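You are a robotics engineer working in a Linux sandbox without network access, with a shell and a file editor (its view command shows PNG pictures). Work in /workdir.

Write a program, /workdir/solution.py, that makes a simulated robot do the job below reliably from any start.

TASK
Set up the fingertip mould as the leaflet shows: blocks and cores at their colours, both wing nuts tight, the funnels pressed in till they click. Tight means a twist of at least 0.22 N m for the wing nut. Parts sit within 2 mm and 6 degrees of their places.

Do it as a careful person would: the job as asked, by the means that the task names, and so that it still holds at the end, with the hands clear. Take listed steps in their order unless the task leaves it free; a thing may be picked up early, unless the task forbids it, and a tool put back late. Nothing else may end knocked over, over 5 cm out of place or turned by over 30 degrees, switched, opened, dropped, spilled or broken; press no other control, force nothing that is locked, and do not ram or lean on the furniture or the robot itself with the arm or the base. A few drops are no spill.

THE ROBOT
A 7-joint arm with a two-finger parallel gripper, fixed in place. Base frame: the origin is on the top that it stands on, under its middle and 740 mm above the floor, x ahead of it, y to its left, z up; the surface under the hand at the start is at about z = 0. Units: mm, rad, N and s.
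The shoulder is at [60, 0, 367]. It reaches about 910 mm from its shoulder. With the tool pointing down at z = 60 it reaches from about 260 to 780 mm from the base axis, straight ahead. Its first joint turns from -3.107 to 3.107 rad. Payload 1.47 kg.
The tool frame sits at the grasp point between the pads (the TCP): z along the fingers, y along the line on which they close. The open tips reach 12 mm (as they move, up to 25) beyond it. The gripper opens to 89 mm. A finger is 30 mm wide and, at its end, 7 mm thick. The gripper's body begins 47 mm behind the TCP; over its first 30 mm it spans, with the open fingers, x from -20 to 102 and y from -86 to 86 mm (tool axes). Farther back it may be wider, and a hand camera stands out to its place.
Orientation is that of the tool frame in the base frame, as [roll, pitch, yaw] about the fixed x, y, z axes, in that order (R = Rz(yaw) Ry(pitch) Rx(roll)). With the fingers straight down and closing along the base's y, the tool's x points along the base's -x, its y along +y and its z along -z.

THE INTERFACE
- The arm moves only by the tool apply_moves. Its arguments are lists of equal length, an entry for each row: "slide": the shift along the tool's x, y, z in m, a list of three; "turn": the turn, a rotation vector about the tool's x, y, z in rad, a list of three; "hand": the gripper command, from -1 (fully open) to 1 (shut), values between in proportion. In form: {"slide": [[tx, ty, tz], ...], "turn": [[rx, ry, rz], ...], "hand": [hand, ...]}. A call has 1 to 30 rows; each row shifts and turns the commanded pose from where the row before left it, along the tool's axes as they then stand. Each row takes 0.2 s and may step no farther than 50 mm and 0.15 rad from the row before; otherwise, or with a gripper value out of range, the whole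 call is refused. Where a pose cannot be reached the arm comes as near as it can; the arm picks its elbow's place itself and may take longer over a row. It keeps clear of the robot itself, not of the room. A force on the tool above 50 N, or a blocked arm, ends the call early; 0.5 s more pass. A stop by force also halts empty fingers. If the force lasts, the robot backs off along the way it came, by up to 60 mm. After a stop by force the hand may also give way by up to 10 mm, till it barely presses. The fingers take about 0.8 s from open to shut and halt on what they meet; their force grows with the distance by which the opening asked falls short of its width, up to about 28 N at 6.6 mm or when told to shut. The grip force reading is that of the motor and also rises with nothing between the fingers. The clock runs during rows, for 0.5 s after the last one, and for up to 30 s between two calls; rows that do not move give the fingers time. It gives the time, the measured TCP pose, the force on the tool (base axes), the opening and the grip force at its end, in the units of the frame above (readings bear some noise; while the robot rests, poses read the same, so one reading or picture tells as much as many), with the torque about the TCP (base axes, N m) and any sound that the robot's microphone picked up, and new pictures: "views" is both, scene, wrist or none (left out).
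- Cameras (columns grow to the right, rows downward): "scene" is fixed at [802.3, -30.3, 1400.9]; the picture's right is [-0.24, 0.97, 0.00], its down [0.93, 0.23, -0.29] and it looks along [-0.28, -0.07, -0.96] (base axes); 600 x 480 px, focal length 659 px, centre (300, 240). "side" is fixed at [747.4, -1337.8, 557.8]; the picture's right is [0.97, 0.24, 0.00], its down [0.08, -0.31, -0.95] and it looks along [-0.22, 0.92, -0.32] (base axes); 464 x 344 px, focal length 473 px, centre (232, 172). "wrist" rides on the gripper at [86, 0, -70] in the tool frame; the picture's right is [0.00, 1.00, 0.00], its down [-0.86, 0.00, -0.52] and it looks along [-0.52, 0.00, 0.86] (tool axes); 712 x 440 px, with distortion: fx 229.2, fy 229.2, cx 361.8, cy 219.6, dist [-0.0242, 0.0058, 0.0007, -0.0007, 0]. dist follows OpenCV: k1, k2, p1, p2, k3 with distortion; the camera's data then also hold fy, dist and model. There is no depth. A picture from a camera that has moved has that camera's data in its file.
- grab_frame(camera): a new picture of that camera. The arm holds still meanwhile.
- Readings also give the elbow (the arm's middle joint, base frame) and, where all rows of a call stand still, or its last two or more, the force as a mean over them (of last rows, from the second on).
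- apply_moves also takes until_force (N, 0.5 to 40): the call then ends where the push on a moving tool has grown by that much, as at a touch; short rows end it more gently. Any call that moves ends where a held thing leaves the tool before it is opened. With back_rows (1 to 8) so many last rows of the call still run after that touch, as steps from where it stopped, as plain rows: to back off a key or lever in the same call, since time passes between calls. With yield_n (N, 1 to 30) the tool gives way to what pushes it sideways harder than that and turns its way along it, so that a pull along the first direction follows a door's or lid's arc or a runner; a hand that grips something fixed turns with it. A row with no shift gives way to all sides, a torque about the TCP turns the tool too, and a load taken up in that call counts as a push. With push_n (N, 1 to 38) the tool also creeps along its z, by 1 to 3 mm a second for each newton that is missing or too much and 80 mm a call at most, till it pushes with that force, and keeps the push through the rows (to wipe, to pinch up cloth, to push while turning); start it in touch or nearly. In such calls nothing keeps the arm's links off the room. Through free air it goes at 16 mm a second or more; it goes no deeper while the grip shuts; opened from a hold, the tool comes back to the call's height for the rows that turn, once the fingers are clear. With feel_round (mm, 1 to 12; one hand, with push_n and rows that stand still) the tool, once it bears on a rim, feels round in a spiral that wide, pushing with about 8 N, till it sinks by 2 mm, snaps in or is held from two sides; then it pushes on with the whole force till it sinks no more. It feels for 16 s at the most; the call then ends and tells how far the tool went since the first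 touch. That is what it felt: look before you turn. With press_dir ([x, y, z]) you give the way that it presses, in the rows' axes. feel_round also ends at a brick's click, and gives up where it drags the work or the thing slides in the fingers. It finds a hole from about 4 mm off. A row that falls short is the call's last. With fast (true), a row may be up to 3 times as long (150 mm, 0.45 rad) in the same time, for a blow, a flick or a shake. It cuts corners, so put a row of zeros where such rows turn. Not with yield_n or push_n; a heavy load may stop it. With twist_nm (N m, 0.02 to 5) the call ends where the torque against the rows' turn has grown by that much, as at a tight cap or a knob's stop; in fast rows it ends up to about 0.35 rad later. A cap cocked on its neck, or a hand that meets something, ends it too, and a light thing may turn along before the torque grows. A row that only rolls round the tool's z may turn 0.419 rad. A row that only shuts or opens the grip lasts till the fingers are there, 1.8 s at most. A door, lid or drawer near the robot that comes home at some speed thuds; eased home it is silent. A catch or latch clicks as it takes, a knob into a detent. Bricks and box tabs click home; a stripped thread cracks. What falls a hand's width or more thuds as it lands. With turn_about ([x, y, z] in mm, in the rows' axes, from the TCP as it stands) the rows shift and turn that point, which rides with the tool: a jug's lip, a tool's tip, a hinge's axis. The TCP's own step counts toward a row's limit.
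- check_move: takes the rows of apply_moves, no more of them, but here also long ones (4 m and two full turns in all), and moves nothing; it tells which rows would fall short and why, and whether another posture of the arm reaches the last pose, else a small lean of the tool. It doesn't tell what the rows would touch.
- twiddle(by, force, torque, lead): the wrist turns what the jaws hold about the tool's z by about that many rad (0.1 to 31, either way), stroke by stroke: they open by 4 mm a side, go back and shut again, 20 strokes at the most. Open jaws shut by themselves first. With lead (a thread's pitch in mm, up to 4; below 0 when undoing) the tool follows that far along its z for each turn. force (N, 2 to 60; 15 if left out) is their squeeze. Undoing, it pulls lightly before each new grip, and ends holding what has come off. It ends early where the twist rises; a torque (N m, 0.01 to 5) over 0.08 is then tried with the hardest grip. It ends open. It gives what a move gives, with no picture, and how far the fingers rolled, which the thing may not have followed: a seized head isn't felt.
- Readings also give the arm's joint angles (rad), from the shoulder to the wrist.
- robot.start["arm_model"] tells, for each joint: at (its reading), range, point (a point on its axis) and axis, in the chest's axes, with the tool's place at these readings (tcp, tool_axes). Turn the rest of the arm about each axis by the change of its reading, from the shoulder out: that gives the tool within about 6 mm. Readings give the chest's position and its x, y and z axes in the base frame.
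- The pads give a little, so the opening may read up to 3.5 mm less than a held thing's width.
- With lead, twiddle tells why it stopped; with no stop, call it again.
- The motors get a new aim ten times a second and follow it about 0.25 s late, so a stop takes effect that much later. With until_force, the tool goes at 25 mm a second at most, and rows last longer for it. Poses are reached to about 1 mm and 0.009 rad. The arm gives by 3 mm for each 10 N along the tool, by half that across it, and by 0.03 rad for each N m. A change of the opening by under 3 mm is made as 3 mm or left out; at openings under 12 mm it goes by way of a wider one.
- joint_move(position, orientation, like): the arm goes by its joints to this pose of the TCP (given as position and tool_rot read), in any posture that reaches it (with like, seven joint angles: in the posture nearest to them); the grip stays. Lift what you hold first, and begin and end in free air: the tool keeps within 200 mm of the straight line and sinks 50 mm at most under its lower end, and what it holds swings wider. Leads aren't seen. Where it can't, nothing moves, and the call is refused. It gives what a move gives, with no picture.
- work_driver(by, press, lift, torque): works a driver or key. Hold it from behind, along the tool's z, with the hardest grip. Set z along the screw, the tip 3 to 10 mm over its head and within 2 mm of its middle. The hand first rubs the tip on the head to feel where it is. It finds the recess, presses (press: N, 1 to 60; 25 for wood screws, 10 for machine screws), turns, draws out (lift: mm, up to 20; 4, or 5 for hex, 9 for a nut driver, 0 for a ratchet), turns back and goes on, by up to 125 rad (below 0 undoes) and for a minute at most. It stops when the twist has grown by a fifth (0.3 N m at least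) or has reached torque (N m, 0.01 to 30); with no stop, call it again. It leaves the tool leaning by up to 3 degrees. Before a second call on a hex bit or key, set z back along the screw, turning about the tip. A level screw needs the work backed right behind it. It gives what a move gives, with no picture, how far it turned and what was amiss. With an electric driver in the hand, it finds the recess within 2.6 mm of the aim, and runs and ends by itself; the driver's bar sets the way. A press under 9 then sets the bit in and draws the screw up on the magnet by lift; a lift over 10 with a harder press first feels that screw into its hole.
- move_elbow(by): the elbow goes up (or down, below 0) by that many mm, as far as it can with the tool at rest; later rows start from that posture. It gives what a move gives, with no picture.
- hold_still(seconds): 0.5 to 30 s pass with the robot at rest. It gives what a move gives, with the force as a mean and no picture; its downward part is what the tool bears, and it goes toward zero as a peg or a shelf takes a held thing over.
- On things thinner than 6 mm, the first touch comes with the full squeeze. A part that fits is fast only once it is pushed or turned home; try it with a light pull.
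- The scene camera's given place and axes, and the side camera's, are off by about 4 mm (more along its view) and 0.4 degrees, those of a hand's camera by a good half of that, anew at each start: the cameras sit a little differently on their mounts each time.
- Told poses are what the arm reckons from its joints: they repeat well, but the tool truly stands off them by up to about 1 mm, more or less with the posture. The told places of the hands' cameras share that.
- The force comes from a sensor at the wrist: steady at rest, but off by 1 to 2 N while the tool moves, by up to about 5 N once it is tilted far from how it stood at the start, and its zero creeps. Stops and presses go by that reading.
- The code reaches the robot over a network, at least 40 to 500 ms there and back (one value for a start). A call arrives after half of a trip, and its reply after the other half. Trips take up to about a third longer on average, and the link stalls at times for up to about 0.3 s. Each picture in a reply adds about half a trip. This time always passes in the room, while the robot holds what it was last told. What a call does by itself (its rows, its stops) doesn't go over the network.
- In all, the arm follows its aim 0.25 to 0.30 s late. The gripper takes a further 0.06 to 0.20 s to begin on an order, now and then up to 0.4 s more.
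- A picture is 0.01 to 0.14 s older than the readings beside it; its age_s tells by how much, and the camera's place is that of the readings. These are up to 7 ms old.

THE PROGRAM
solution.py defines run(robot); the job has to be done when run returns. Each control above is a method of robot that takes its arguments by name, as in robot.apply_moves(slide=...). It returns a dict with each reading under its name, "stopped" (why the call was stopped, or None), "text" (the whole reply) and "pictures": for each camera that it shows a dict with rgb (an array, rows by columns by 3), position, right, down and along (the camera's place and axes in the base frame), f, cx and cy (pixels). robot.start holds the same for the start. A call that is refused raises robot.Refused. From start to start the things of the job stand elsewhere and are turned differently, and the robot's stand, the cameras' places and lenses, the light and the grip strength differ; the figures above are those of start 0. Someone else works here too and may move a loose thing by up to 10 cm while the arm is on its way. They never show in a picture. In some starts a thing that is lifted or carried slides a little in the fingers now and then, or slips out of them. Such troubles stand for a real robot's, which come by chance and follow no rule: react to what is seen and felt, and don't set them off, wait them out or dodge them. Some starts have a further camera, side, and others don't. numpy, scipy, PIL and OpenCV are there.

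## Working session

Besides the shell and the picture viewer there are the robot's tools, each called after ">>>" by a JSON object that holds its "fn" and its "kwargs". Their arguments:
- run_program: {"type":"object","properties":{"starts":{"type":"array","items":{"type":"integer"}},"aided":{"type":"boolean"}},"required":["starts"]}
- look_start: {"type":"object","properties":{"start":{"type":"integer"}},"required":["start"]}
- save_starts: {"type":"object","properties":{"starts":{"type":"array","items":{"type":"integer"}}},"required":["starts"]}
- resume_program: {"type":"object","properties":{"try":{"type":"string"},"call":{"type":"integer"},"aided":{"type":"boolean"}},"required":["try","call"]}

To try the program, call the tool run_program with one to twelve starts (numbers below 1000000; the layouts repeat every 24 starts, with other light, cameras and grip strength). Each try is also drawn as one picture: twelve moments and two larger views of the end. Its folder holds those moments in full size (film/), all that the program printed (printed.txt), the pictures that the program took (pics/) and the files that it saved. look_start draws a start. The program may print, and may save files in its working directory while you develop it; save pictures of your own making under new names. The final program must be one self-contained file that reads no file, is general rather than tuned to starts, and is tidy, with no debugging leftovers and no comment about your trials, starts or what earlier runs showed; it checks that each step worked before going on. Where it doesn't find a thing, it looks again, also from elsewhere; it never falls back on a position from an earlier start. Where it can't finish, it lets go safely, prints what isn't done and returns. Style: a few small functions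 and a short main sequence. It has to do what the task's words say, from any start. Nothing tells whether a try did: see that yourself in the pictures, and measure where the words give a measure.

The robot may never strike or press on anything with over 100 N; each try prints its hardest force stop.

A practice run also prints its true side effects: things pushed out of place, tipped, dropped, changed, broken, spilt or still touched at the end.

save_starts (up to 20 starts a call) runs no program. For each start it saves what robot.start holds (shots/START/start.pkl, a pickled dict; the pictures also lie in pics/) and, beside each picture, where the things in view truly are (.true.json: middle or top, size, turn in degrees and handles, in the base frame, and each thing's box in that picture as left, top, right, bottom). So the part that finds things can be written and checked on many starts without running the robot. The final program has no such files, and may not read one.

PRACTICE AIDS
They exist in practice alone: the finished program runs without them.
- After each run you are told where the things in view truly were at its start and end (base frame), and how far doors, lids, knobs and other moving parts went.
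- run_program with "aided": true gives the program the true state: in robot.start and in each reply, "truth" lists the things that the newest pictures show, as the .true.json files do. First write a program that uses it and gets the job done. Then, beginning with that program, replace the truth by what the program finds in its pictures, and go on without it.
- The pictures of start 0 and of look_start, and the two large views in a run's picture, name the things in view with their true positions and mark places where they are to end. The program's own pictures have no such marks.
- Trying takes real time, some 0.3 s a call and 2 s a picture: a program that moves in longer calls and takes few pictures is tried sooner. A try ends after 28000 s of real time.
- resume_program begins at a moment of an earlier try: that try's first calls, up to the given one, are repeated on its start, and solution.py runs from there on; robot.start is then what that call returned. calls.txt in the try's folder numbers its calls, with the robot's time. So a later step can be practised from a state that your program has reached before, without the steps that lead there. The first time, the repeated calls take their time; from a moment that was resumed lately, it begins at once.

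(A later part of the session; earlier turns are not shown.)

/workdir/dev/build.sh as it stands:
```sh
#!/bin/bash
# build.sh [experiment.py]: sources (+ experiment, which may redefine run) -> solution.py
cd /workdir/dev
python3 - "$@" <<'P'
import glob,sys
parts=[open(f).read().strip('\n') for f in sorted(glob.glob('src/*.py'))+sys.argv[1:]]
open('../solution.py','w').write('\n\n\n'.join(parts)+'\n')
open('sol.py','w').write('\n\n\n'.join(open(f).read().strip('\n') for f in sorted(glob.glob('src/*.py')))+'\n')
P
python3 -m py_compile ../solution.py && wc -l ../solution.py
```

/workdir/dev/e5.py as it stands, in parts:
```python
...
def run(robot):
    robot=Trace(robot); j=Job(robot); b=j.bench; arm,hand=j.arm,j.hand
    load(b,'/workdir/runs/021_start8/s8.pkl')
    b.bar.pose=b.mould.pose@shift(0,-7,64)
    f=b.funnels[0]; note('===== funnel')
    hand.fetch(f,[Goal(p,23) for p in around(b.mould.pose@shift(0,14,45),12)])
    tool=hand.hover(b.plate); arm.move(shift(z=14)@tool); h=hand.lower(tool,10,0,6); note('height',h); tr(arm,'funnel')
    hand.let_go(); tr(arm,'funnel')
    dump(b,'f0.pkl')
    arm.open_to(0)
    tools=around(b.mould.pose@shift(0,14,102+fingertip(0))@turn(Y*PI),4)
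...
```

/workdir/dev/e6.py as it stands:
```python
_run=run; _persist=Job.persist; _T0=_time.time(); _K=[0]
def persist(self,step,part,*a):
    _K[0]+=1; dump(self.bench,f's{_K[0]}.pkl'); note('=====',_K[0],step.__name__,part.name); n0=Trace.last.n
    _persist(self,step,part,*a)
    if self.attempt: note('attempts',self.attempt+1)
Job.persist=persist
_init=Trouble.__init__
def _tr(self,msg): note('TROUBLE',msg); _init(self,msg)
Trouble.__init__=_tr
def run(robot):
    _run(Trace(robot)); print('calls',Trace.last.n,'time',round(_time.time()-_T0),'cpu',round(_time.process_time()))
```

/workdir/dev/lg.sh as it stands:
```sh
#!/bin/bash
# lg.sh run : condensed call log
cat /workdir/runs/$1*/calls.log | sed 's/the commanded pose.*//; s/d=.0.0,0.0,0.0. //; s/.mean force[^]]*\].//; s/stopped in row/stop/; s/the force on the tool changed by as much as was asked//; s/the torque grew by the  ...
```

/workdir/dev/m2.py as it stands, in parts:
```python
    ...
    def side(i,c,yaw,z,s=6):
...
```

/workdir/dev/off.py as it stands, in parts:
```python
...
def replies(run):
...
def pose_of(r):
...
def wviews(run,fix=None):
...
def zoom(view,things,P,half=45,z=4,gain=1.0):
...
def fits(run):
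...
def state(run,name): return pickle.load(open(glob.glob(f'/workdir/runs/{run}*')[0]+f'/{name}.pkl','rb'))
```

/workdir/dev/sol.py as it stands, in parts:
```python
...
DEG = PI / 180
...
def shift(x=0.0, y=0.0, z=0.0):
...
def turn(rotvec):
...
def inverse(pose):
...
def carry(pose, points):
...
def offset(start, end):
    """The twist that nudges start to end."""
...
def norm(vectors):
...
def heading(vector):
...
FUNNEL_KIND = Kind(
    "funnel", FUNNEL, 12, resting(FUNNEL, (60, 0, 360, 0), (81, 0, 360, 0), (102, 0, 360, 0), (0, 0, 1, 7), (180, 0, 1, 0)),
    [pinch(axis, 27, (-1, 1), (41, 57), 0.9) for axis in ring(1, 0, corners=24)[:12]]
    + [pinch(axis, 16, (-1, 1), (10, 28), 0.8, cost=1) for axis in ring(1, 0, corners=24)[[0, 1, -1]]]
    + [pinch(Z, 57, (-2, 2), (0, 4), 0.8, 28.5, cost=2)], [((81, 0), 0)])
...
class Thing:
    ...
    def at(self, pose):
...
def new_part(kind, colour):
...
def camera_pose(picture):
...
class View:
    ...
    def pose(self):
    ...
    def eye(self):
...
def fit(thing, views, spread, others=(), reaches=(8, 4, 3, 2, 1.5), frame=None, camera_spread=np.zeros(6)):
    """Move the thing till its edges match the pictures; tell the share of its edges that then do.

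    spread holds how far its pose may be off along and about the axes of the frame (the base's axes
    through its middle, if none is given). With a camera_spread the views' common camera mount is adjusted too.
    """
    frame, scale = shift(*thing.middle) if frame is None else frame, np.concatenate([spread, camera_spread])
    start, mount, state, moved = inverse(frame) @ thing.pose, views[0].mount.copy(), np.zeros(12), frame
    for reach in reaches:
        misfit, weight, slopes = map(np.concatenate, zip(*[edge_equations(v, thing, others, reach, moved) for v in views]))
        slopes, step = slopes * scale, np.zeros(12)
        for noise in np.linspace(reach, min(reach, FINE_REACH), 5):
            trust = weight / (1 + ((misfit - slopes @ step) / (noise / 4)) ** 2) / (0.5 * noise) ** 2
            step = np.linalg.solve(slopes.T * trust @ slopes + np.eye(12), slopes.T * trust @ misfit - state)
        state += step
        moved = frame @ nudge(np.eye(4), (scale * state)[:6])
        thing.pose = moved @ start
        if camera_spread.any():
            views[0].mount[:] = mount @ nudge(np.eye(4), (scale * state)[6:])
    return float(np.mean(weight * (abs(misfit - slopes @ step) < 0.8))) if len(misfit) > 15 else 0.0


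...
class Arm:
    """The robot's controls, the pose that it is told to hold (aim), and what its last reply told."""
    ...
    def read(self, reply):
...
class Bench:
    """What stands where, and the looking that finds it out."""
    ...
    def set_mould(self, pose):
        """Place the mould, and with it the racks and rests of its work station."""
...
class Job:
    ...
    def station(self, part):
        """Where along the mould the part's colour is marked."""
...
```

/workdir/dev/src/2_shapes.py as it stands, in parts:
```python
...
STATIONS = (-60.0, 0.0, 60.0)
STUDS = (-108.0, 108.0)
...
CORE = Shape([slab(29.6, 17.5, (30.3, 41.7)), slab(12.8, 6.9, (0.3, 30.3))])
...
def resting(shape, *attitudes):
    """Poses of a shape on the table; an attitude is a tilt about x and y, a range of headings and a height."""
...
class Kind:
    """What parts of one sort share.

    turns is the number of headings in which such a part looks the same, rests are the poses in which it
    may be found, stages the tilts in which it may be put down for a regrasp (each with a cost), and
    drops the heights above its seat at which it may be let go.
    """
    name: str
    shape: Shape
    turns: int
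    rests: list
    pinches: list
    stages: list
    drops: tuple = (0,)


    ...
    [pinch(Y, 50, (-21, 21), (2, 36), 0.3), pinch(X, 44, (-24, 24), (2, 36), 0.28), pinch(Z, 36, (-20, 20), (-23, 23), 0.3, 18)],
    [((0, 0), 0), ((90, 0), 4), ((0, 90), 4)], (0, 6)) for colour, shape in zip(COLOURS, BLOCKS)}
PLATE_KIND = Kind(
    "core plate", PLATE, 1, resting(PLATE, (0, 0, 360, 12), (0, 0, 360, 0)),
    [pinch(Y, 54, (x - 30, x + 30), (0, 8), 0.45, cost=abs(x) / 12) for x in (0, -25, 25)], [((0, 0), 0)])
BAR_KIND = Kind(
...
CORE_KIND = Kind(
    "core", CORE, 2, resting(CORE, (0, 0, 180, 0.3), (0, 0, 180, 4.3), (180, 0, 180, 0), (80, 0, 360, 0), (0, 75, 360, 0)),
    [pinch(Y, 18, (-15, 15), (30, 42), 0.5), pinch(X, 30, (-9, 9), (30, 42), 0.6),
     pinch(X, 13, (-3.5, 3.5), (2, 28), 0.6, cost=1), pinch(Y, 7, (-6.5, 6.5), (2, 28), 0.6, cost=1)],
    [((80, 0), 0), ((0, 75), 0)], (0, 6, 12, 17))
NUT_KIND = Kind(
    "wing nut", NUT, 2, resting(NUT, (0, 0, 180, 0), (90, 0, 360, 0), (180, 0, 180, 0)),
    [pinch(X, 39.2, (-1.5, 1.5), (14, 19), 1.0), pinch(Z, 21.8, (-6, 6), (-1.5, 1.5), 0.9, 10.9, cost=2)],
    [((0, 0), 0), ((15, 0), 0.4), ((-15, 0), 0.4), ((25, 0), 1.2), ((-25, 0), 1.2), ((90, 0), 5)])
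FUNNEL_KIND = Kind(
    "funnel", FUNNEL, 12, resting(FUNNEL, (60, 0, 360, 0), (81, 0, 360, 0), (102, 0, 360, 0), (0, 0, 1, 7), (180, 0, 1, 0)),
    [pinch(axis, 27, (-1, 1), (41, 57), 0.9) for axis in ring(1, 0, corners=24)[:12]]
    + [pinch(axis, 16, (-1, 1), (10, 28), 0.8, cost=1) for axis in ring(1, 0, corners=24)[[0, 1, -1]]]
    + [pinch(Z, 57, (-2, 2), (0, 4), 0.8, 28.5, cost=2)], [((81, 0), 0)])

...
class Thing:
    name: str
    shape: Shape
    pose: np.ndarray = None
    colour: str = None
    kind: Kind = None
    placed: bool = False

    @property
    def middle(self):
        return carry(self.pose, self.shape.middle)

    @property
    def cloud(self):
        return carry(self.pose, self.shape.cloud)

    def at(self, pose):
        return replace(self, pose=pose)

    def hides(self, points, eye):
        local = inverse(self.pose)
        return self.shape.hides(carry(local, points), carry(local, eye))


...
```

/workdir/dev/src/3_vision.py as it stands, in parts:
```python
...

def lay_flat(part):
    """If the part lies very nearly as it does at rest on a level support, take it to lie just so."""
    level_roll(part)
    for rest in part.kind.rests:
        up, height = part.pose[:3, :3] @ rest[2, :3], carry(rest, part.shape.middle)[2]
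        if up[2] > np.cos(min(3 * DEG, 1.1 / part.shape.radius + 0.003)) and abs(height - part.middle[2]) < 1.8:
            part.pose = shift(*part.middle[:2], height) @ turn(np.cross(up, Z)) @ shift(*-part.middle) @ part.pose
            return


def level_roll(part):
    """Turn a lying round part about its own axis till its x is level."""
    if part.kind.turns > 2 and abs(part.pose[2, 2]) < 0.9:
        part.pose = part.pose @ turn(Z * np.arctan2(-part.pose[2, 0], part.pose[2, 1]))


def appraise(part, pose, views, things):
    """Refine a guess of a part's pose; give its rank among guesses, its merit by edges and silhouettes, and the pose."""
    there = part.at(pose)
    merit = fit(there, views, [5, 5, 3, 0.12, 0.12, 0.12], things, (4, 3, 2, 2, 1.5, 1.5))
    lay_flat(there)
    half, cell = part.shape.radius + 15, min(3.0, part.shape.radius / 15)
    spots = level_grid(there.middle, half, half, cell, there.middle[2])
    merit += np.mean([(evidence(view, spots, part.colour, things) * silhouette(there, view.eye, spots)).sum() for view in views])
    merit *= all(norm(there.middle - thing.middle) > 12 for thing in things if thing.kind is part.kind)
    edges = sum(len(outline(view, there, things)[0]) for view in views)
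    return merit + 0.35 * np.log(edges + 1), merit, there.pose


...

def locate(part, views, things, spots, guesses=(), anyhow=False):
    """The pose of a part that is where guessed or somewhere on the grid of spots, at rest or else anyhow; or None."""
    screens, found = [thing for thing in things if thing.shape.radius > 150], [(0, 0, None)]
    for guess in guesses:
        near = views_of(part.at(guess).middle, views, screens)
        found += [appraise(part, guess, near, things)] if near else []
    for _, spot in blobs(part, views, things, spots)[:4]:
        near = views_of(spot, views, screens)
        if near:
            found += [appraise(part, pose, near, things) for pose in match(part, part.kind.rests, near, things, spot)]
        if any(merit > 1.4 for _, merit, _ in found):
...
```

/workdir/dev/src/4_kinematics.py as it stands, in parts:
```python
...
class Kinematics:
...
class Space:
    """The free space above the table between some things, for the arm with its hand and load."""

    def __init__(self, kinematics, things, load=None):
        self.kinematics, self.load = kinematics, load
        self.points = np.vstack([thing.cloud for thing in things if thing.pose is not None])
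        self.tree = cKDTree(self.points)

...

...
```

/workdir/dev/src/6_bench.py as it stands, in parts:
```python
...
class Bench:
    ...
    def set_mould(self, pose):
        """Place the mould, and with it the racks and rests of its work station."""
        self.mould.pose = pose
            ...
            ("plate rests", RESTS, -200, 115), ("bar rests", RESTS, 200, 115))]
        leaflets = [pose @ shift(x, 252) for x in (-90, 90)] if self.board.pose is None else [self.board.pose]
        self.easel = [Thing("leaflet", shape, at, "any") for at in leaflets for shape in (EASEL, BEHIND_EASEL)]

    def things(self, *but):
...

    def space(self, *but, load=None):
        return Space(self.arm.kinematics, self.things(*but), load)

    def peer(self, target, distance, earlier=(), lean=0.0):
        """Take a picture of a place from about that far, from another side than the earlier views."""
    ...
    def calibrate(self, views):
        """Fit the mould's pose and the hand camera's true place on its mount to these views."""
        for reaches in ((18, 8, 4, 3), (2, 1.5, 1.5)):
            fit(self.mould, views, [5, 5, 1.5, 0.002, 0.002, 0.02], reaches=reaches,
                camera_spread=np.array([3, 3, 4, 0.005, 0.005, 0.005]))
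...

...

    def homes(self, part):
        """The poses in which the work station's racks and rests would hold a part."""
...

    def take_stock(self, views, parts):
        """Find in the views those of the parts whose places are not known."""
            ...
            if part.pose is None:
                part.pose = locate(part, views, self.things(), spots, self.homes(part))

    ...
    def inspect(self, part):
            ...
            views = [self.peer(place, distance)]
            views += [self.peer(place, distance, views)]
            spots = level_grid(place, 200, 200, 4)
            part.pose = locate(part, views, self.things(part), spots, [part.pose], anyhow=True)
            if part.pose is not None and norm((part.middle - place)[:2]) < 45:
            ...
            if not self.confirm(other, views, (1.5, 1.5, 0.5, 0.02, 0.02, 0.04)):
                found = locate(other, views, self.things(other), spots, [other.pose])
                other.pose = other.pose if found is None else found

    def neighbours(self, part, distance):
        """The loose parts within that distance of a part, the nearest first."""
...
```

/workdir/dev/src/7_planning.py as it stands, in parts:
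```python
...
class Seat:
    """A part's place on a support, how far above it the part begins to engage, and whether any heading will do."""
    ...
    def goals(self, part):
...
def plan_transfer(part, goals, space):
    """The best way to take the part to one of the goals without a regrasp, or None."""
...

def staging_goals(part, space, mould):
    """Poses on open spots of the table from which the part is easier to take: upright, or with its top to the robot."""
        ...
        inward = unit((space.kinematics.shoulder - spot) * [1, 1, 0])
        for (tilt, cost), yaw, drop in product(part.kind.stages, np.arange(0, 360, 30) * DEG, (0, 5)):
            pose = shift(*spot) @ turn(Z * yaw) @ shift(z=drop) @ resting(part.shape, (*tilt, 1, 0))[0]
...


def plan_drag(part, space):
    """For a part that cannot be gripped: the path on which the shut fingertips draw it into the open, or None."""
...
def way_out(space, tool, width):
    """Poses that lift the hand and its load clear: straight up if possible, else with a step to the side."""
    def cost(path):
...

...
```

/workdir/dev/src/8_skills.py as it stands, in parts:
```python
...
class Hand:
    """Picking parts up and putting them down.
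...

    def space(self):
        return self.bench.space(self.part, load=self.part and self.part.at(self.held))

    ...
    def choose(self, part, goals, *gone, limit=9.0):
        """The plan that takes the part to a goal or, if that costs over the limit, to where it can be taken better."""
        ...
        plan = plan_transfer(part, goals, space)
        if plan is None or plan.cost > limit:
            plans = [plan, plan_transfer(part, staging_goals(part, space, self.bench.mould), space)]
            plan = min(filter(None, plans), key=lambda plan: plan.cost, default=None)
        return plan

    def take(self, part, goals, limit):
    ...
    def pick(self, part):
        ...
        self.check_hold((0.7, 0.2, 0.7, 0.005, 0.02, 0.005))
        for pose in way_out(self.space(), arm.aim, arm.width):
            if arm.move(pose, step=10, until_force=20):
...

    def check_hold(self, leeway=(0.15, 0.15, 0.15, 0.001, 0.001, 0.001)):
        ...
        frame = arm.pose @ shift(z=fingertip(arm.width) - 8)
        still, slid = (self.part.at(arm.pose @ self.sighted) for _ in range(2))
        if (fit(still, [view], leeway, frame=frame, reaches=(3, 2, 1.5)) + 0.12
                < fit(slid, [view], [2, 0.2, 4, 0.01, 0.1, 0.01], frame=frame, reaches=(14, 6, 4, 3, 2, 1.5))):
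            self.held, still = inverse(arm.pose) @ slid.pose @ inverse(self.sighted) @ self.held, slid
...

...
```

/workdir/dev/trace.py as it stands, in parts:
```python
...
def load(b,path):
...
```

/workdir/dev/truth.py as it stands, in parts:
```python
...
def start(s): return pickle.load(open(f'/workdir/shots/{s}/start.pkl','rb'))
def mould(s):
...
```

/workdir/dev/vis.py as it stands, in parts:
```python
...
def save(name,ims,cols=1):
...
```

View /workdir/runs/031_start8/film.png

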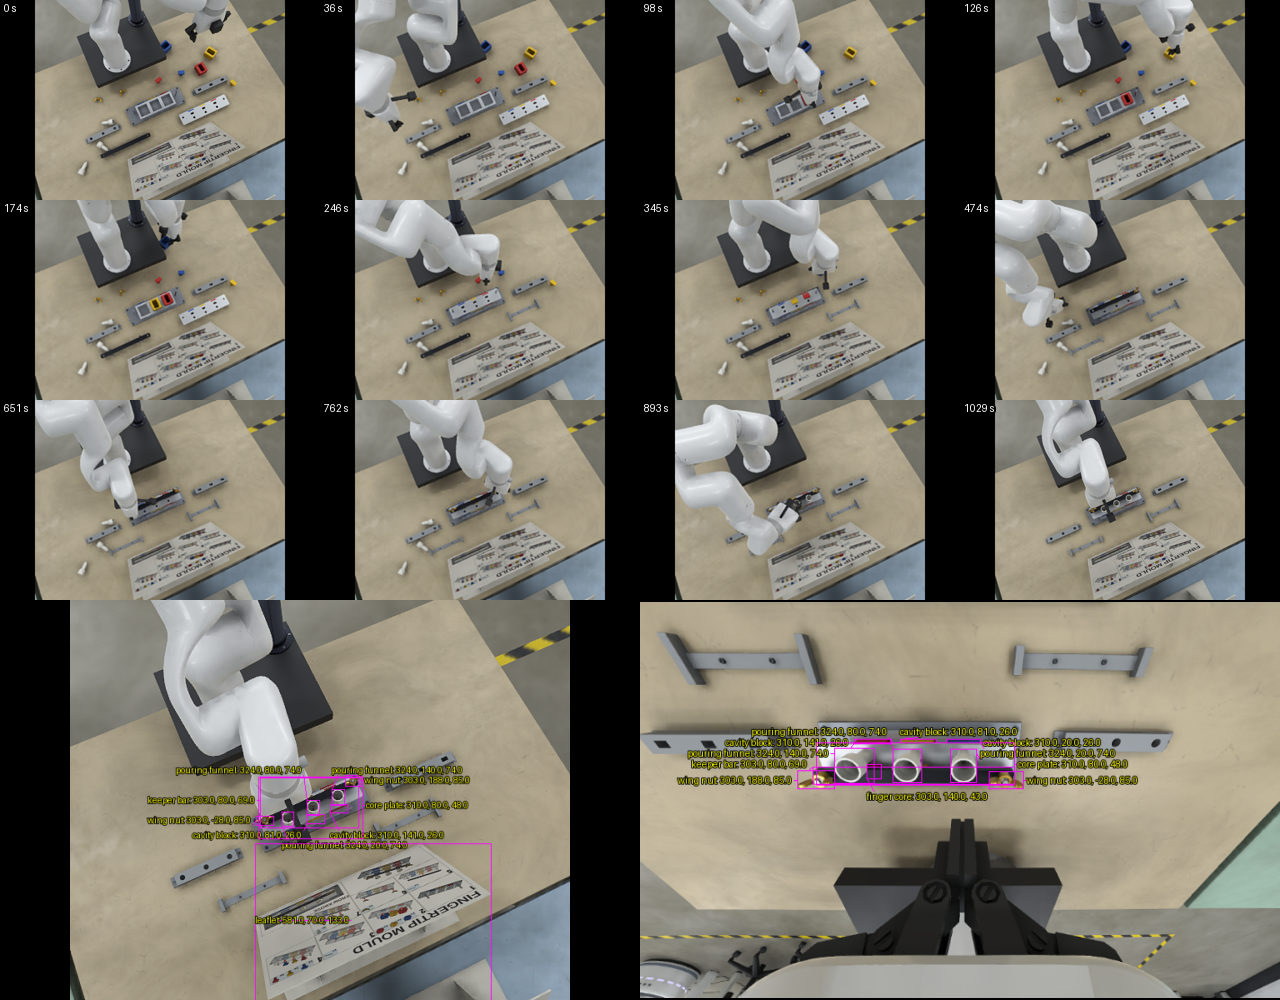

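```bash
cd /workdir/dev; cat > t8.py <<'E'
from t3 import *
for run,n in (('031_start8','s1'),('021_start8','s0'),('031_start0','s1'),('031_start16','s1'),('031_start20','s1')):
    c=state(run,n); R=replies(run); m0=inverse(pose_of(R[0][2]))@camera_pose(R[0][2]['pictures']['wrist'])
    print(run,c['mould'][:3,3],offset(np.eye(4),inverse(m0)@c['fix'])*[1,1,1,57,57,57], R[0][2]['pictures']['wrist']['f'])
    print('   ',[round(float(t['pose'][2,3]),1) for t in []], [round(float(carry(p,k.shape.middle)[2]),1) for (p,_),k in zip(c['parts'],Bench(None).parts) if p is not None])
V=wviews('031_start8',state('031_start8','s1')['fix']); print([(v.call,v.eye.round()) for v in V[:14]])
E
python3 t8.py; grep -h 'locate' ../runs/031_start{0,16,20}/calls.log | awk '{print $3,$4,$(NF-2),$(NF-1),$NF}' | tr '\n' ';' | cut -c1-3000;  ./lg.sh 031_start8 | sed -n '/===== 19/,/===== 20/p' | cut -c1-150 | sed -n '18,45p'
```

```text
031_start8 [309.976  80.188   0.642] [ 0.818  4.17   0.807  0.286  0.045 -0.078] 229.2
    [] [16.0, 16.5, 18.6, 21.0, 18.6, 21.0, 23.1, 21.0, 8.3, 8.3, 11.4, 11.4, 11.4]
021_start8 [309.925  80.178  -0.191] [ 1.22   2.998  1.55   0.173 -0.065 -0.032] 229.2
    [] [16.0, 17.0, 18.6, 18.6, 18.6, 21.0, 21.0, 21.0, 8.3, 8.3, 11.4, 11.4, 11.4]
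031_start0 [515.624 -78.137  -0.616] [-0.315 -0.461  4.343  0.124 -0.296  0.042] 229.2
    [] [16.0, 17.0, 18.6, 18.6, 18.6, 21.0, 25.0, 25.0, 8.3, 8.3, 11.4, 19.1, 34.9]
031_start16 [515.122 -77.609  -0.089] [ 0.713  2.474  1.069  0.317 -0.303  0.117] 229.2
    [] [16.0, 16.2, 18.6, 18.7, 18.6, 21.0, 25.0, 25.0, 8.3, 8.3, 11.4, 35.5, 11.4]
031_start20 [309.955  79.764  -0.051] [ 0.486  3.817 -1.132 -0.048 -0.196  0.393] 229.2
    [] [15.5, 17.0, 18.6, 18.6, 18.6, 21.0, 21.0, 7.0, 8.3, 8.3, 11.4, 19.1, 11.4]
[(3, array([240., 117., 331.])), (5, array([307., 180., 237.])), (7, array([ 381., -119.,  189.])), (9, array([309., -18., 238.])), (11, array([234., 280., 188.])), (13, array([269., 459., 332.])), (15, array([200., 341., 331.])), (18, array([ 272., -141.,  332.])), (20, array([ 339., -261.,  332.])), (23, array([259., 400., 202.])), (25, array([257., 319., 202.])), (28, array([241., 278., 174.])), (32, array([240., 278., 112.])), (36, array([309.,  58., 152.]))]
core plate 16. ]), 0);keeper bar 17. ]), 0);red block -9.64, 18.65]), 0);yellow block 160.67, 18.65]), 0);blue block -136.62, 18.65]), 0);red core 21. ]), 0);yellow core 25. ]), 0);blue core 25. ]), 0);wing nut 8.3 ]), 90);wing nut 8.3 ]), 90);funnel (array([ -338.56, 11.38]), 81);funnel (array([ , 19.13]), 102);funnel (array([ -258.49, 34.89]), 3);red block -9.95, 18.65]), 0);yellow block 160.18, 18.65]), 0);blue block -136.47, 18.65]), 0);core plate 16. ]), 0);red core 21. ]), 0);yellow core 25. ]), 0);yellow core 25. ]), 0);yellow core 25. ]), 0);yellow core 25. ]), 0);yellow core 25. ]), 0);yellow core 25. ]), 0);yellow core 25. ]), 0);yellow core 25. ]), 0);yellow core 25. ]), 0);yellow core 25. ]), 0);yellow core 25. ]), 0);yellow core 25. ]), 0);core plate 16. ]), 0);keeper bar -136.78, 16.24]), 2);red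 block 33.88, 18.65]), 0);yellow block 101.09, 18.65]), 0);blue block -69.46, 18.65]), 0);red core 21. ]), 0);yellow core 25. ]), 0);blue core 25. ]), 0);wing nut 8.3 ]), 90);wing nut -195.46, 8.33]), 89);funnel (array([ -172.62, 11.38]), 81);funnel (array([ 35.5 ]), 0);funnel (array([ -270.49, 11.38]), 81);red block , 18.65]), 0);yellow block 101.42, 18.65]), 0);blue block -68.93, 18.65]), 0);core plate 16. ]), 0);red core 21. ]), 0);yellow core 25. ]), 0);yellow core 25. ]), 0);yellow core 25. ]), 0);yellow core 25. ]), 0);yellow core 25. ]), 0);yellow core 25. ]), 0);yellow core 25. ]), 0);yellow core 25. ]), 0);yellow core 25. ]), 0);yellow core 25. ]), 0);yellow core 25. ]), 0);yellow core 25. ]), 0);core plate 279.52, 15.46]), 1);keeper bar 17. ]), 0);red block , 18.65]), 0);yellow block , 18.65]), 0);blue block , 18.65]), 0);red core 21. ]), 0);yellow core 21. ]), 0);blue core 7. ]), 80);wing nut 8.3 ]), 90);wing nut 8.3 ]), 90);funnel (array([ -116.36, 11.38]), 81);funnel (array([ -155.89, 19.13]), 102);funnel (array([ -325.93, 11.38]), 81);red block 273.93, 18.65]), 0);yellow block 460.87, 18.65]), 0);blue block 136.13, 18.65]), 0);core plate 279.65, 16.36]), 1);red core 21. ]), 0);yellow core 355.45, 20.79]), 3);blue core 7. ]), 80);keeper bar -120.59, 16.04]), 3);wing nut 8.3 ]), 90);wing nut 402.97, 7.97]), 89);wing nut 399.87, 8.05]), 90);wing nut 401.76, 7.79]), 89);wing nut 398.35, 7.78]), 89);wing nut 399.06, 7.99]), 90);wing nut 398.54, 8.25]), 90);wing nut 398.91, 7.97]), 91);wing nut 8. ]), 89);wing nut 401.53, 7.76]), 89);wing nut 399.88, 7.12]), 90);wing nut 398.55, 7.43]), 90);
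528 until_force=20 n=5 d=[15.4,-11.5,-40.7] h=1.0 -> [292.3,-131,82.6] [0.3,-0.1,-0.1] [0,0.01,-0.01] 26.9 
529 joint_move  REFUSED it found no way there; nothing moved [-0.86  0.08  0.34  2.31  1.11  0.1   0.43] from [-0.377, 0.4, 0.494, 2.932, 1.257, -0.65
530 joint  -> [434.2,-191.4,135.1] [0.6,0.2,0] [-0.02,0.07,-0.03] 26.9 
531 joint  -> [521.6,-314.9,293.1] [0.8,-0.2,0.6] [0.04,0.11,0] 26.9 
532 joint  -> [427.2,-60.8,135.2] [1.3,-0.3,0.4] [-0.03,0.15,0.12] 26.9 
533 joint  -> [318.1,-2.7,126.7] [1.6,-0.5,0.8] [-0.09,0.14,0.23] 26.9 
534 n=1 h=1.0 -> [317.6,-2.1,126.5] [1.7,-0.3,0.6] [-0.08,0.14,0.23] 26.9 []
  # fit funnel 0.22 [-0.02  0.01 -0.02] [-0. -0. -0.]
  # fit funnel 0.2 [-0.09 -0.03 -0.17] [ 0.04 -1.76 -0.08]
  # fit core plate 0.56 [-0.57 -0.63  0.13] [-0.01  0.   -0.06]
535 n=1 d=[7.2,0.5,3.3] h=1.0 -> [317,-2.4,118.5] [1.1,-0.1,0.8] [-0.11,0.11,0.17] 26.9 
536 until_force=10.0 n=1 d=[4.3,0,2.5] h=1.0 -> [317,-2.1,113.2] [1.5,-0.5,1.1] [-0.12,0.14,0.21] 26.9 
537 until_force=6.0 n=6 d=[6.9,0,4] h=1.0 -> [317.2,-2,105.8] [0.6,-0.1,1.1] [-0.08,0.16,0.2] 26.9 
538 until_force=12.0 n=1 d=[-0.3,0,-0.2] h=1.0 -> [317.1,-1.9,105.8] [0.7,-0.2,0.8] [-0.1,0.16,0.18] 26.9 
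539 until_force=8.0 n=3 d=[3.5,0,2] h=1.0 -> [317.1,-2.1,104.5] [1,0,2.6] [-0.07,0.15,0.21] 26.9 ["stop 3: ; 
540 n=1 h=0.17 -> [317.1,-2.1,104.4] [1.4,-0.1,1.1] [-0.13,0.13,0.19] 36.8 []
541 n=5 d=[0,0,-60] h=0.17 -> [302.8,-53.1,134.3] [1.5,-0.3,0.9] [-0.09,0.13,0.2] 36.8 
542 n=1 h=0.17 -> [303,-52.7,134.1] [1.5,-0.2,1] [-0.11,0.14,0.21] 36.8 []
  # fit funnel 0.48 [-0.31 -0.34  0.72] [-0.06 -0.03  0.16]
543 joint  -> [303.2,-53.1,220] [1.6,-0.5,1] [-0.1,0.16,0.23] 36.8 
544 joint  -> [355.4,38.4,176.2] [0.5,-0.3,0.3] [0.04,0.06,0] 36.8 
545 n=1 h=0.17 -> [355.3,38.1,176] [0.5,-0.3,0.3] [0.04,0.06,0] 36.8 []
546 joint  -> [322.9,-16.6,176.4] [0.7,0.1,0.2] [-0.02,0.09,0] 36.8 
547 n=1 h=0.17 -> [323,-16.7,176.4] [0.8,-0.1,0.1] [0.01,0.1,0] 36.8 []
  # locate funnel (([323.4 ,  20.07,  76.76]), 0)
  # plan funnel 12 cost 0.8 w27 open43.0 rel37.0 lean -15,-15 tcp[-1.44 -0.39 54.58] 17.6s
548 n=1 h=0.03 -> [323,-16.7,176.3] [0.8,-0.2,0.1] [0.01,0.11,0] 42.9 []
549 joint  -> [340,24.2,161.2] [0.8,-0.1,0.6] [0.01,0.06,-0.01] 42.9 
```

```bash
cd /workdir/dev; cat > t8.py <<'E'
from t3 import *
def resid(b,V):
    out=[]
    for v in V:
        m=b.mould.at(b.mould.pose); q=fit(m,[v],[1,1,0.01,1e-4,1e-4,1e-4],reaches=(3,2,1.5)); out.append((m.middle-b.mould.middle)[:2].round(1).tolist()+[round(q,2)])
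    return out
for run,n in (('031_start8','s1'),('021_start8','s0')):
    c=state(run,n); R=replies(run); m0=inverse(pose_of(R[0][2]))@camera_pose(R[0][2]['pictures']['wrist'])
    print(run,m0[:3,3], R[0][2]['pictures']['wrist']['rgb'].astype(float).mean())
    V=wviews(run,c['fix'].copy())[:9]; b=Bench(None); b.set_mould(c['mould'])
    print([v.eye.round().tolist() for v in V]); print(resid(b,V))
    for k in range(3):
        fit(b.mould,V,[5,5,1.5,.002,.002,.02],reaches=(3,2,1.5,1.5),camera_spread=np.array([3, 3, 4, 0.005, 0.005, 0.005]))
        print(b.mould.pose[:3,3],offset(np.eye(4),inverse(m0)@V[0].mount)*[1,1,1,57,57,57])
E
python3 t8.py
```

```text
031_start8 [ 86.5     0.123 -70.   ] 124.2123361423221
[[240.0, 117.0, 331.0], [307.0, 180.0, 237.0], [381.0, -119.0, 189.0], [309.0, -18.0, 238.0], [234.0, 280.0, 188.0], [269.0, 459.0, 332.0], [200.0, 341.0, 331.0], [272.0, -141.0, 332.0], [339.0, -261.0, 332.0]]
[[0.0, 0.0, 0.89], [-0.3, -0.0, 0.95], [0.1, -0.0, 0.96], [0.0, 0.1, 0.96], [-0.1, -0.1, 0.93], [0.6, -0.4, 0.96], [0.1, 0.1, 0.91], [0.0, 0.0, 0.0], [0.1, 0.3, 0.99]]
[309.967  80.189   0.642] [ 0.821  4.166  0.808  0.285  0.044 -0.078]
[309.964  80.189   0.642] [ 0.823  4.164  0.81   0.285  0.044 -0.078]
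[309.963  80.189   0.642] [ 0.822  4.164  0.809  0.285  0.044 -0.078]
021_start8 [ 86.5     0.123 -70.   ] 124.21012087163773
[[239.0, 119.0, 330.0], [306.0, 178.0, 236.0], [381.0, -119.0, 187.0], [309.0, -18.0, 237.0], [234.0, 280.0, 186.0], [272.0, 460.0, 329.0], [339.0, 339.0, 329.0], [201.0, -258.0, 330.0], [339.0, -260.0, 330.0]]
[[-0.3, -0.1, 0.88], [0.1, -0.0, 0.95], [-0.2, 0.0, 0.96], [0.1, -0.1, 0.95], [-0.0, 0.0, 0.93], [0.1, 0.2, 0.96], [0.1, -0.3, 0.95], [0.3, 0.6, 0.9], [0.1, 0.3, 0.98]]
[309.913  80.178  -0.191] [ 1.22   3.003  1.549  0.174 -0.065 -0.032]
[309.908  80.179  -0.191] [ 1.22   3.002  1.55   0.174 -0.065 -0.032]
[309.907  80.179  -0.191] [ 1.219  3.003  1.55   0.174 -0.065 -0.032]
```

```bash
cd /workdir/dev; cat > t8.py <<'E'
from t3 import *
run='031_start8'; c=state(run,'s19'); V={v.call:v for v in wviews(run,c['fix'])}
ims=[]
for n,name,p0,p1,q in fits(run):
    if name=='funnel' and n>440 and n in V:
        t=new_part(FUNNEL_KIND,'cream').at(p1); print(n,round(q,2),end='; ')
        if n in (534,542) or (q<0.7 and len(ims)<8):
            im=zoom(V[n],[t],t.middle,60,3); cv2.putText(im,f'{n} {q:.2f}',(5,15),0,.5,(255,0,0),1); ims.append(im)
            v=V[n]; r=v.rgb; v.rgb=np.dstack([v.masks['cream']*255]*3); ims.append(zoom(v,[],t.middle,60,3)); v.rgb=r
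vis.save('a',ims,4)
E
python3 t8.py
```

```text
446 0.72; 446 0.82; 449 0.92; 453 0.53; 453 0.52; 457 0.35; 457 0.34; 465 0.63; 486 0.75; 490 0.52; 490 0.53; 495 0.52; 495 0.51; 503 0.82; 523 0.92; 527 0.68; 527 0.67; 534 0.22; 534 0.2; 542 0.48; 550 0.76; 554 0.28; 554 0.26; 557 0.45; 557 0.43; 565 0.68; 
```

View /workdir/view/a.png

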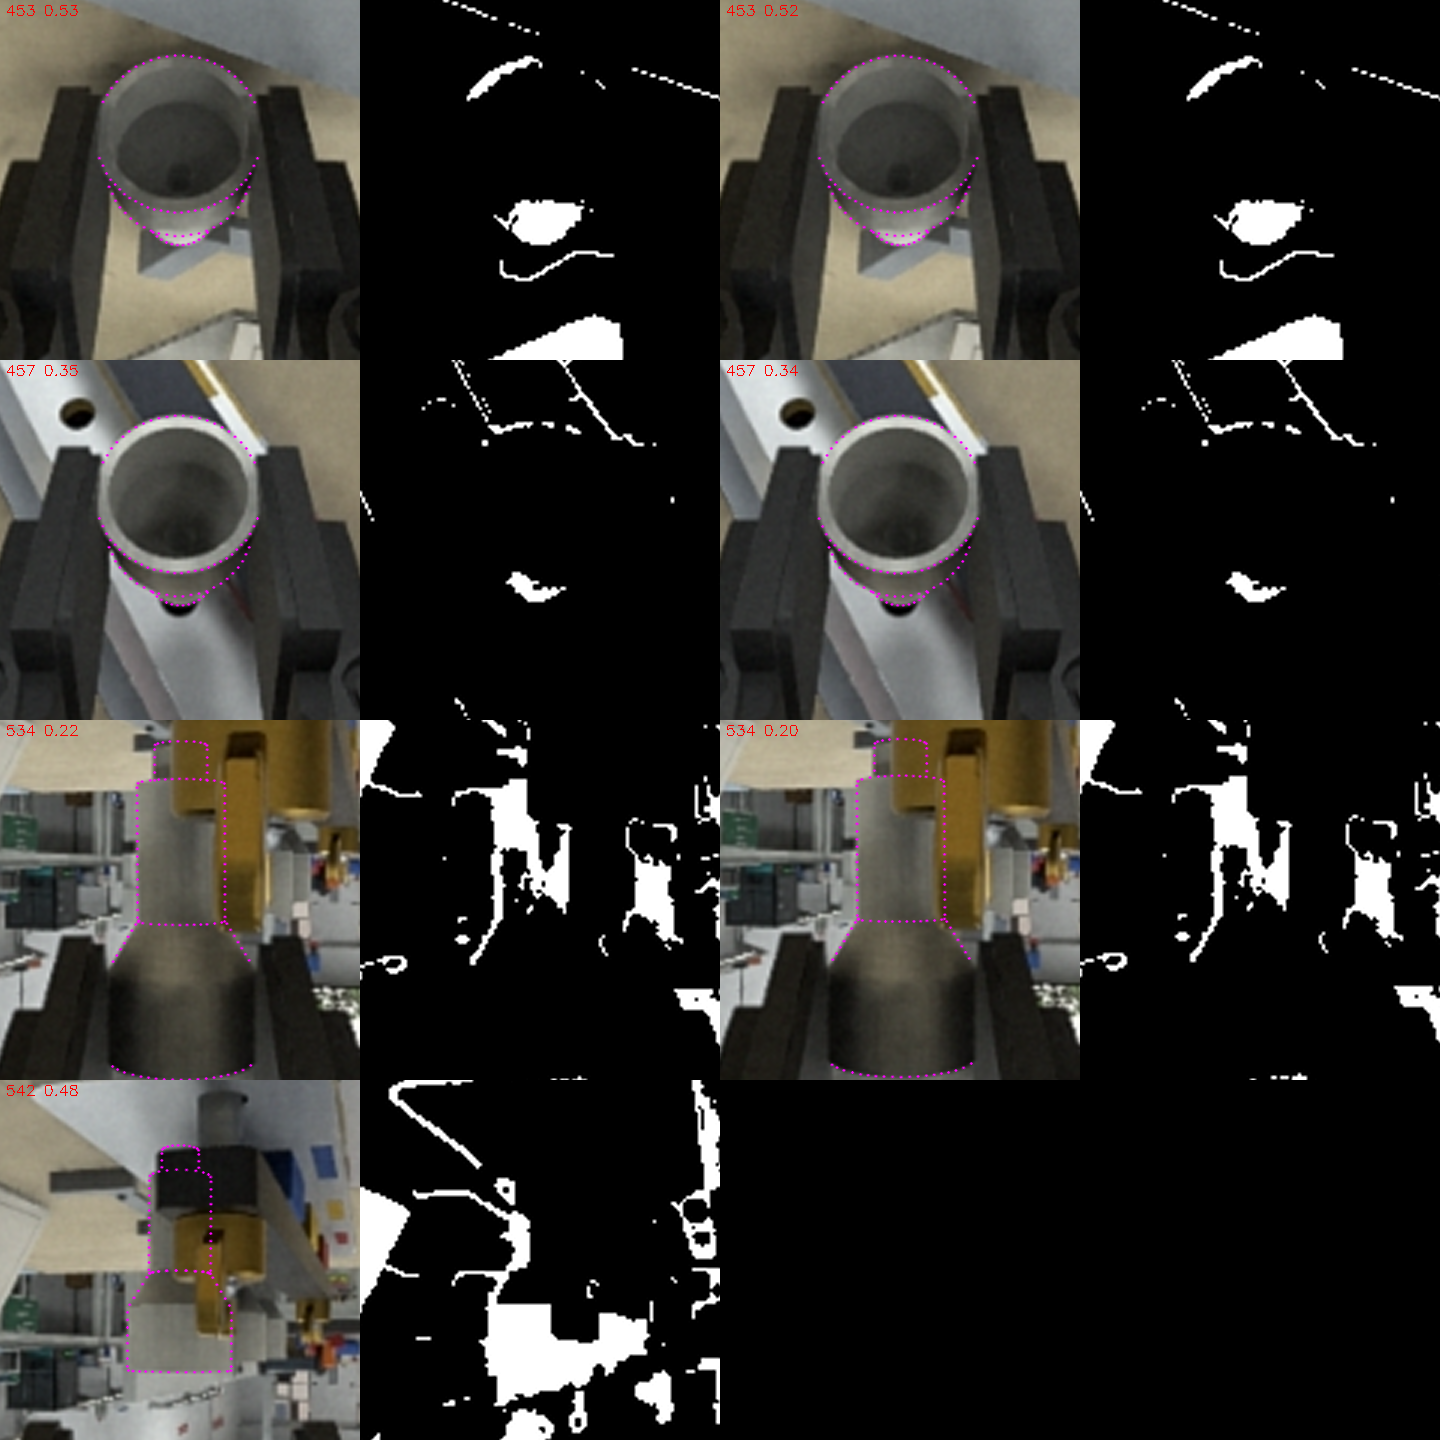

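```bash
cd /workdir/dev; python3 - <<'E'
p='src/2_shapes.py'; s=open(p).read()
s=s.replace('''    may be found, stages the tilts in which it may be put down for a regrasp (each with a cost), and
    drops the heights above its seat at which it may be let go.''','''    lies on the table, stages the tilts (each with a cost) in which it is best put down for a regrasp and
    those of second choice, and drops the heights above its seat at which it may be let go.''')
s=s.replace("[((0, 0), 0), ((90, 0), 4), ((0, 90), 4)], (0, 6))","[{(0, 0): 0}, {(90, 0): 0, (0, 90): 0}], (0, 6))")
s=s.replace("for x in (0, -25, 25)], [((0, 0), 0)])","for x in (0, -25, 25)], [{(0, 0): 0}])")
s=s.replace("[((80, 0), 0), ((0, 75), 0)], (0, 6, 12, 17))","[{(80, 0): 0, (0, 75): 0}], (0, 6, 12, 17))")
s=s.replace("[((0, 0), 0), ((15, 0), 0.4), ((-15, 0), 0.4), ((25, 0), 1.2), ((-25, 0), 1.2), ((90, 0), 5)])","[{(0, 0): 0, (15, 0): 0.4, (25, 0): 1.2}, {(90, 0): 0}])")
s=s.replace("[((81, 0), 0)])","[{(81, 0): 0}])")
s=s.replace("resting(CORE, (0, 0, 180, 0.3), (0, 0, 180, 4.3), (180","resting(CORE, (0, 0, 180, 0.3), (180")
s=s.replace("(102, 0, 360, 0), (0, 0, 1, 7), (180, 0, 1, 0))","(102, 0, 360, 0), (0, 0, 1, 0), (180, 0, 1, 0))")
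open(p,'w').write(s)

p='src/7_planning.py'; s=open(p).read()
s=s.replace("def staging_goals(part, space, mould):","def staging_goals(part, stages, space, mould):")
s=s.replace("product(part.kind.stages, np.arange","product(stages.items(), np.arange")
s=s.replace('''    """Poses that lift the hand and its load clear: straight up if possible, else with a step to the side."""''','''    """Poses that lift the hand and its load: straight up or, from under something, with a step to the side."""''')
open(p,'w').write(s)

p='src/4_kinematics.py'; s=open(p).read()
s=s.replace('''    """The free space above the table between some things, for the arm with its hand and load."""

    def __init__(self, kinematics, things, load=None):
        self.kinematics, self.load = kinematics, load
        self.points = np.vstack([thing.cloud for thing in things if thing.pose is not None])
''','''    """The free space between the table and some things (from a height on), for the arm with its hand and load."""

    def __init__(self, kinematics, things, load=None, height=-10.0):
        self.kinematics, self.load = kinematics, load
        self.points = np.vstack([thing.cloud[thing.cloud[:, 2] > height] for thing in things])
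''')
open(p,'w').write(s)

p='src/6_bench.py'; s=open(p).read()
s=s.replace('''    def space(self, *but, load=None):
        return Space(self.arm.kinematics, self.things(*but), load)''','''    def space(self, *but, **options):
        return Space(self.arm.kinematics, self.things(*but), **options)''')
s=s.replace('''        for reaches in ((18, 8, 4, 3), (2, 1.5, 1.5)):
            fit(self.mould, views, [5, 5, 1.5, 0.002, 0.002, 0.02], reaches=reaches,''','''        self.mould.pose = shift(*self.mould.pose[:2, 3]) @ turn(Z * heading(self.mould.pose[:3, 0]))
        for reaches in ((18, 8, 4, 3), (2, 1.5, 1.5)):
            fit(self.mould, views, [5, 5, 0, 0, 0, 0.02], reaches=reaches,''')
s=s.replace("            views += [self.peer(place, distance, views)]\n","            views += [self.peer(place, distance, views, 20 * DEG)]\n")
open(p,'w').write(s)

p='src/3_vision.py'; s=open(p).read()
a=s.index('def lay_flat('); b=s.index('def level_roll(')
s=s[:a]+'''def lay_flat(part, rests):
    """If the part lies very nearly as in one of these poses of rest, take it to lie at just that tilt and height."""
    level_roll(part)
    for rest in rests:
        up, height = part.pose[:3, :3] @ rest[2, :3], carry(rest, part.shape.middle)[2]
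        if up[2] > np.cos(min(4 * DEG, 1.3 / part.shape.radius + 0.003)) and abs(height - part.middle[2]) < 2.5:
            part.pose = shift(*part.middle[:2], height) @ turn(np.cross(up, Z)) @ shift(*-part.middle) @ part.pose
            return


'''+s[b:]
s=s.replace("    lay_flat(there)\n","    lay_flat(there, [home for home in part.homes if norm(offset(home, there.pose)[:2]) < 4] + part.kind.rests)\n")
s=s.replace('''    lay_flat(there, [home for home in part.homes if norm(offset(home, there.pose)[:2]) < 4] + part.kind.rests)''','''    lay_flat(there)''')
s=s.replace('''def lay_flat(part, rests):
    """If the part lies very nearly as in one of these poses of rest, take it to lie at just that tilt and height."""
    level_roll(part)
    for rest in rests:''','''def lay_flat(part):
    """If the part lies very nearly as it does at rest, in its rack or on the table, take it to lie just so."""
    level_roll(part)
    for rest in [home for home in part.homes if norm(offset(home, part.pose)[:2]) < 4] + part.kind.rests:''')
s=s.replace("def locate(part, views, things, spots, guesses=(), anyhow=False):\n    \"\"\"The pose of a part that is where guessed or somewhere on the grid of spots, at rest or else anyhow; or None.\"\"\"",
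"def locate(part, views, things, spots, anyhow=False):\n    \"\"\"The pose of a part that is where last known, in its rack or on the grid of spots (at rest, or anyhow); or None.\"\"\"")
s=s.replace("    for guess in guesses:\n","    for guess in part.homes if part.pose is None else [part.pose]:\n")
open(p,'w').write(s)

p='src/2_shapes.py'; s=open(p).read()
s=s.replace("    kind: Kind = None\n    placed: bool = False\n","    kind: Kind = None\n    homes: tuple = ()\n    placed: bool = False\n")
open(p,'w').write(s)

p='src/6_bench.py'; s=open(p).read()
a=s.index('    def homes('); b=s.index('    def take_stock(')
s=s[:a]+s[b:]
s=s.replace("spots, self.homes(part))","spots)").replace("spots, [part.pose], anyhow=True)","spots, anyhow=True)").replace("spots, [other.pose])","spots)")
s=s.replace('''        """Place the mould, and with it the racks and rests of its work station."""''','''        """Place the mould, and with it the racks and rests of its work station and the parts' homes on them."""''')
s=s.replace('''        leaflets = [pose @ shift(x, 252)''','''        for parts, (_, rack), xs, z in zip((self.cores, self.funnels, [self.plate], [self.bar]), self.fixtures[1:],
                                           ((-62, 0, 62), (-58, 0, 58), (0,), (0,)), (4, 7, 12, 12)):
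            for part in parts:
                part.homes = [rack.pose @ shift(x, 0, z) for x in xs]
        leaflets = [pose @ shift(x, 252)''').replace("for parts, (_, rack), xs, z in","for parts, rack, xs, z in")
open(p,'w').write(s)

p='src/8_skills.py'; s=open(p).read()
s=s.replace('''    def space(self):
        return self.bench.space(self.part, load=self.part and self.part.at(self.held))''','''    def space(self, **options):
        return self.bench.space(self.part, load=self.part and self.part.at(self.held), **options)''')
s=s.replace("way_out(self.space(), arm.aim, arm.width)","way_out(self.space(height=part.cloud[:, 2].max()), arm.aim, arm.width)")
s=s.replace('''        if plan is None or plan.cost > limit:
            plans = [plan, plan_transfer(part, staging_goals(part, space, self.bench.mould), space)]
            plan = min(filter(None, plans), key=lambda plan: plan.cost, default=None)
        return plan
''','''        for stages in part.kind.stages:
            if plan is None or plan.cost > limit:
                staged = plan_transfer(part, staging_goals(part, stages, space, self.bench.mould), space)
                if staged:
                    return staged if plan is None or staged.cost < plan.cost else plan
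        return plan
''')
s=s.replace('''        still, slid = (self.part.at(arm.pose @ self.sighted) for _ in range(2))
        if (fit(still, [view], leeway, frame=frame, reaches=(3, 2, 1.5)) + 0.12
                < fit(slid, [view], [2, 0.2, 4, 0.01, 0.1, 0.01], frame=frame, reaches=(14, 6, 4, 3, 2, 1.5))):''','''        colour, others = None if self.part.colour == "cream" else self.part.colour, self.bench.things(self.part)
        still, slid = (Thing("load", self.part.shape, arm.pose @ self.sighted, colour) for _ in range(2))
        if (fit(still, [view], leeway, others, (3, 2, 1.5), frame) + 0.12
                < fit(slid, [view], [2, 0.2, 4, 0.01, 0.1, 0.01], others, (14, 6, 4, 3, 2, 1.5), frame)):''')
open(p,'w').write(s)
E
cat > t3.py <<'E'
"kinematic dry run of the whole job"
from off import *
import time, sol
from multiprocessing import Pool
cv2.setNumThreads(1)
F=pickle.load(open('found.pkl','rb')); CAL=pickle.load(open('cals.pkl','rb'))
def bench(s):
    a=Arm.__new__(Arm); a.kinematics=Kinematics(truth.start(s)); b=Bench(a); b.board.pose=F[s][1]; b.set_mould(shift(z=-CAL[s]['mould'][2,3])@CAL[s]['mould'])
    for p,q in zip(b.parts,F[s][0]): p.pose=q
    return b
def ang(t): return np.degrees(np.arccos(-t[2,2]))*(1 if t[2,0]>0 else -1)
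def seats(b):
    J=[(p,Seat(b.mould,shift(x,0,8),16)) for p,x in zip(b.blocks,STATIONS)]+[(b.plate,Seat(b.mould,shift(z=44),44))]+[(p,Seat(b.plate,shift(x,-7,-22),30)) for p,x in zip(b.cores,STATIONS)]
    return J+[(b.bar,Seat(b.mould,shift(0,-7,64),24))]+[(p,Seat(b.mould,shift(x,-7,81.3),6.7,True)) for p,x in zip(b.nuts,STUDS)]+[(p,Seat(b.plate,shift(x,14,1.8),6.2,True)) for p,x in zip(b.funnels,STATIONS)]
def settle(p,pose):
    p.pose=pose
    if p.kind is NUT_KIND and pose[2,2]>.8: p.pose=shift(*pose[:2,3])@turn(Z*heading(pose[:3,0]))
    p.pose=shift(z=-p.cloud[:,2].min())@p.pose; level_roll(p)
def one(s):
    b=bench(s); h=Hand(b.arm,b); out=f'{s}:'; t0=time.time()
    for p,seat in seats(b):
        if p.pose is None: continue
        o=''; worst=0
        for k in range(6):
            level_roll(p); goals=seat.goals(p); pl=h.choose(p,goals,limit=9+2*k)
            if pl is None:
                worst=99
                for other in b.neighbours(p,45):
                    if other.shape.radius<100 and h.choose(p,[],other) and h.choose(other,[]): o+=' aside:'+other.name; settle(other,h.choose(other,[]).goal.pose); break
                else:
                    path=plan_drag(p,b.space(p))
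                    if path is None: o+=' FAIL'; break
                    o+=' drag'; p.pose=shift(*(path[1]-path[2])[:2,3])@p.pose
                continue
            direct=pl.goal in goals; worst=max(worst,pl.cost,0 if direct else 5)
            o+=f' {"" if direct else "s"}{pl.cost:.1f}({ang(p.pose@pl.grasp):.0f},{ang(pl.goal.pose@pl.grasp):.0f})'
            if direct: break
            settle(p,pl.goal.pose)
        else: o+=' LOOP'
        if worst>=5: out+=f' |{p.kind.name.split()[-1][:2]}'+o
        p.pose=seat.support.pose@seat.place; p.placed=True
    print(out,round(time.time()-t0),flush=True)
if __name__=='__main__': Pool(2).map(one,[int(a) for a in sys.argv[1:]] or range(24),1)
E
./build.sh; time OMP_NUM_THREADS=1 timeout 570 python3 t3.py 20 1 2 4 11 16 22 13 | sort -n
```

```text
1638 ../solution.py
1: |ba 5.4(52,52) |nu 5.4(30,-60) |fu s3.4(-9,-9) 2.4(-21,60) |fu s2.4(-9,-9) 2.4(-21,60) 24
2: |bl 7.6(38,37) |nu s4.2(-7,58) 0.4(-0,0) |fu s8.8(46,46) 2.3(-21,60) |fu s1.4(17,16) 2.4(-21,60) |fu 7.4(32,-52) 23
4: |nu s0.9(-0,-0) 4.9(-30,60) |nu 5.6(-30,60) |fu s8.2(47,46) 2.6(43,-37) 23
11: |nu s6.4(-7,58) 0.4(-0,-0) |nu s4.9(10,-8) 4.9(-30,60) |fu 7.6(-25,60) |fu 7.0(-25,60) 23
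13: |bl s2.7(60,-30) 5.2(60,-30) |nu s4.5(-8,58) 0.4(-0,-0) |nu s7.8(-9,58) 0.4(-0,-0) |fu 8.6(-25,60) 31
16: |nu drag s3.8(9,-8) 4.8(-30,60) |fu drag s1.9(24,24) 2.5(51,-30) 69
20: |co 6.0(35,-45) |nu s3.3(-0,-0) 4.9(-30,60) |nu 5.4(-30,60) |fu 7.7(25,-60) |fu 7.4(42,-60) 36
22: |nu 5.2(30,-60) |nu 5.2(30,-60) 30
real	2m12.498s
user	4m18.912s
sys	0m0.652s
```

```bash
cd /workdir/dev; ./build.sh trace.py e6.py
```

```text
1701 ../solution.py
```

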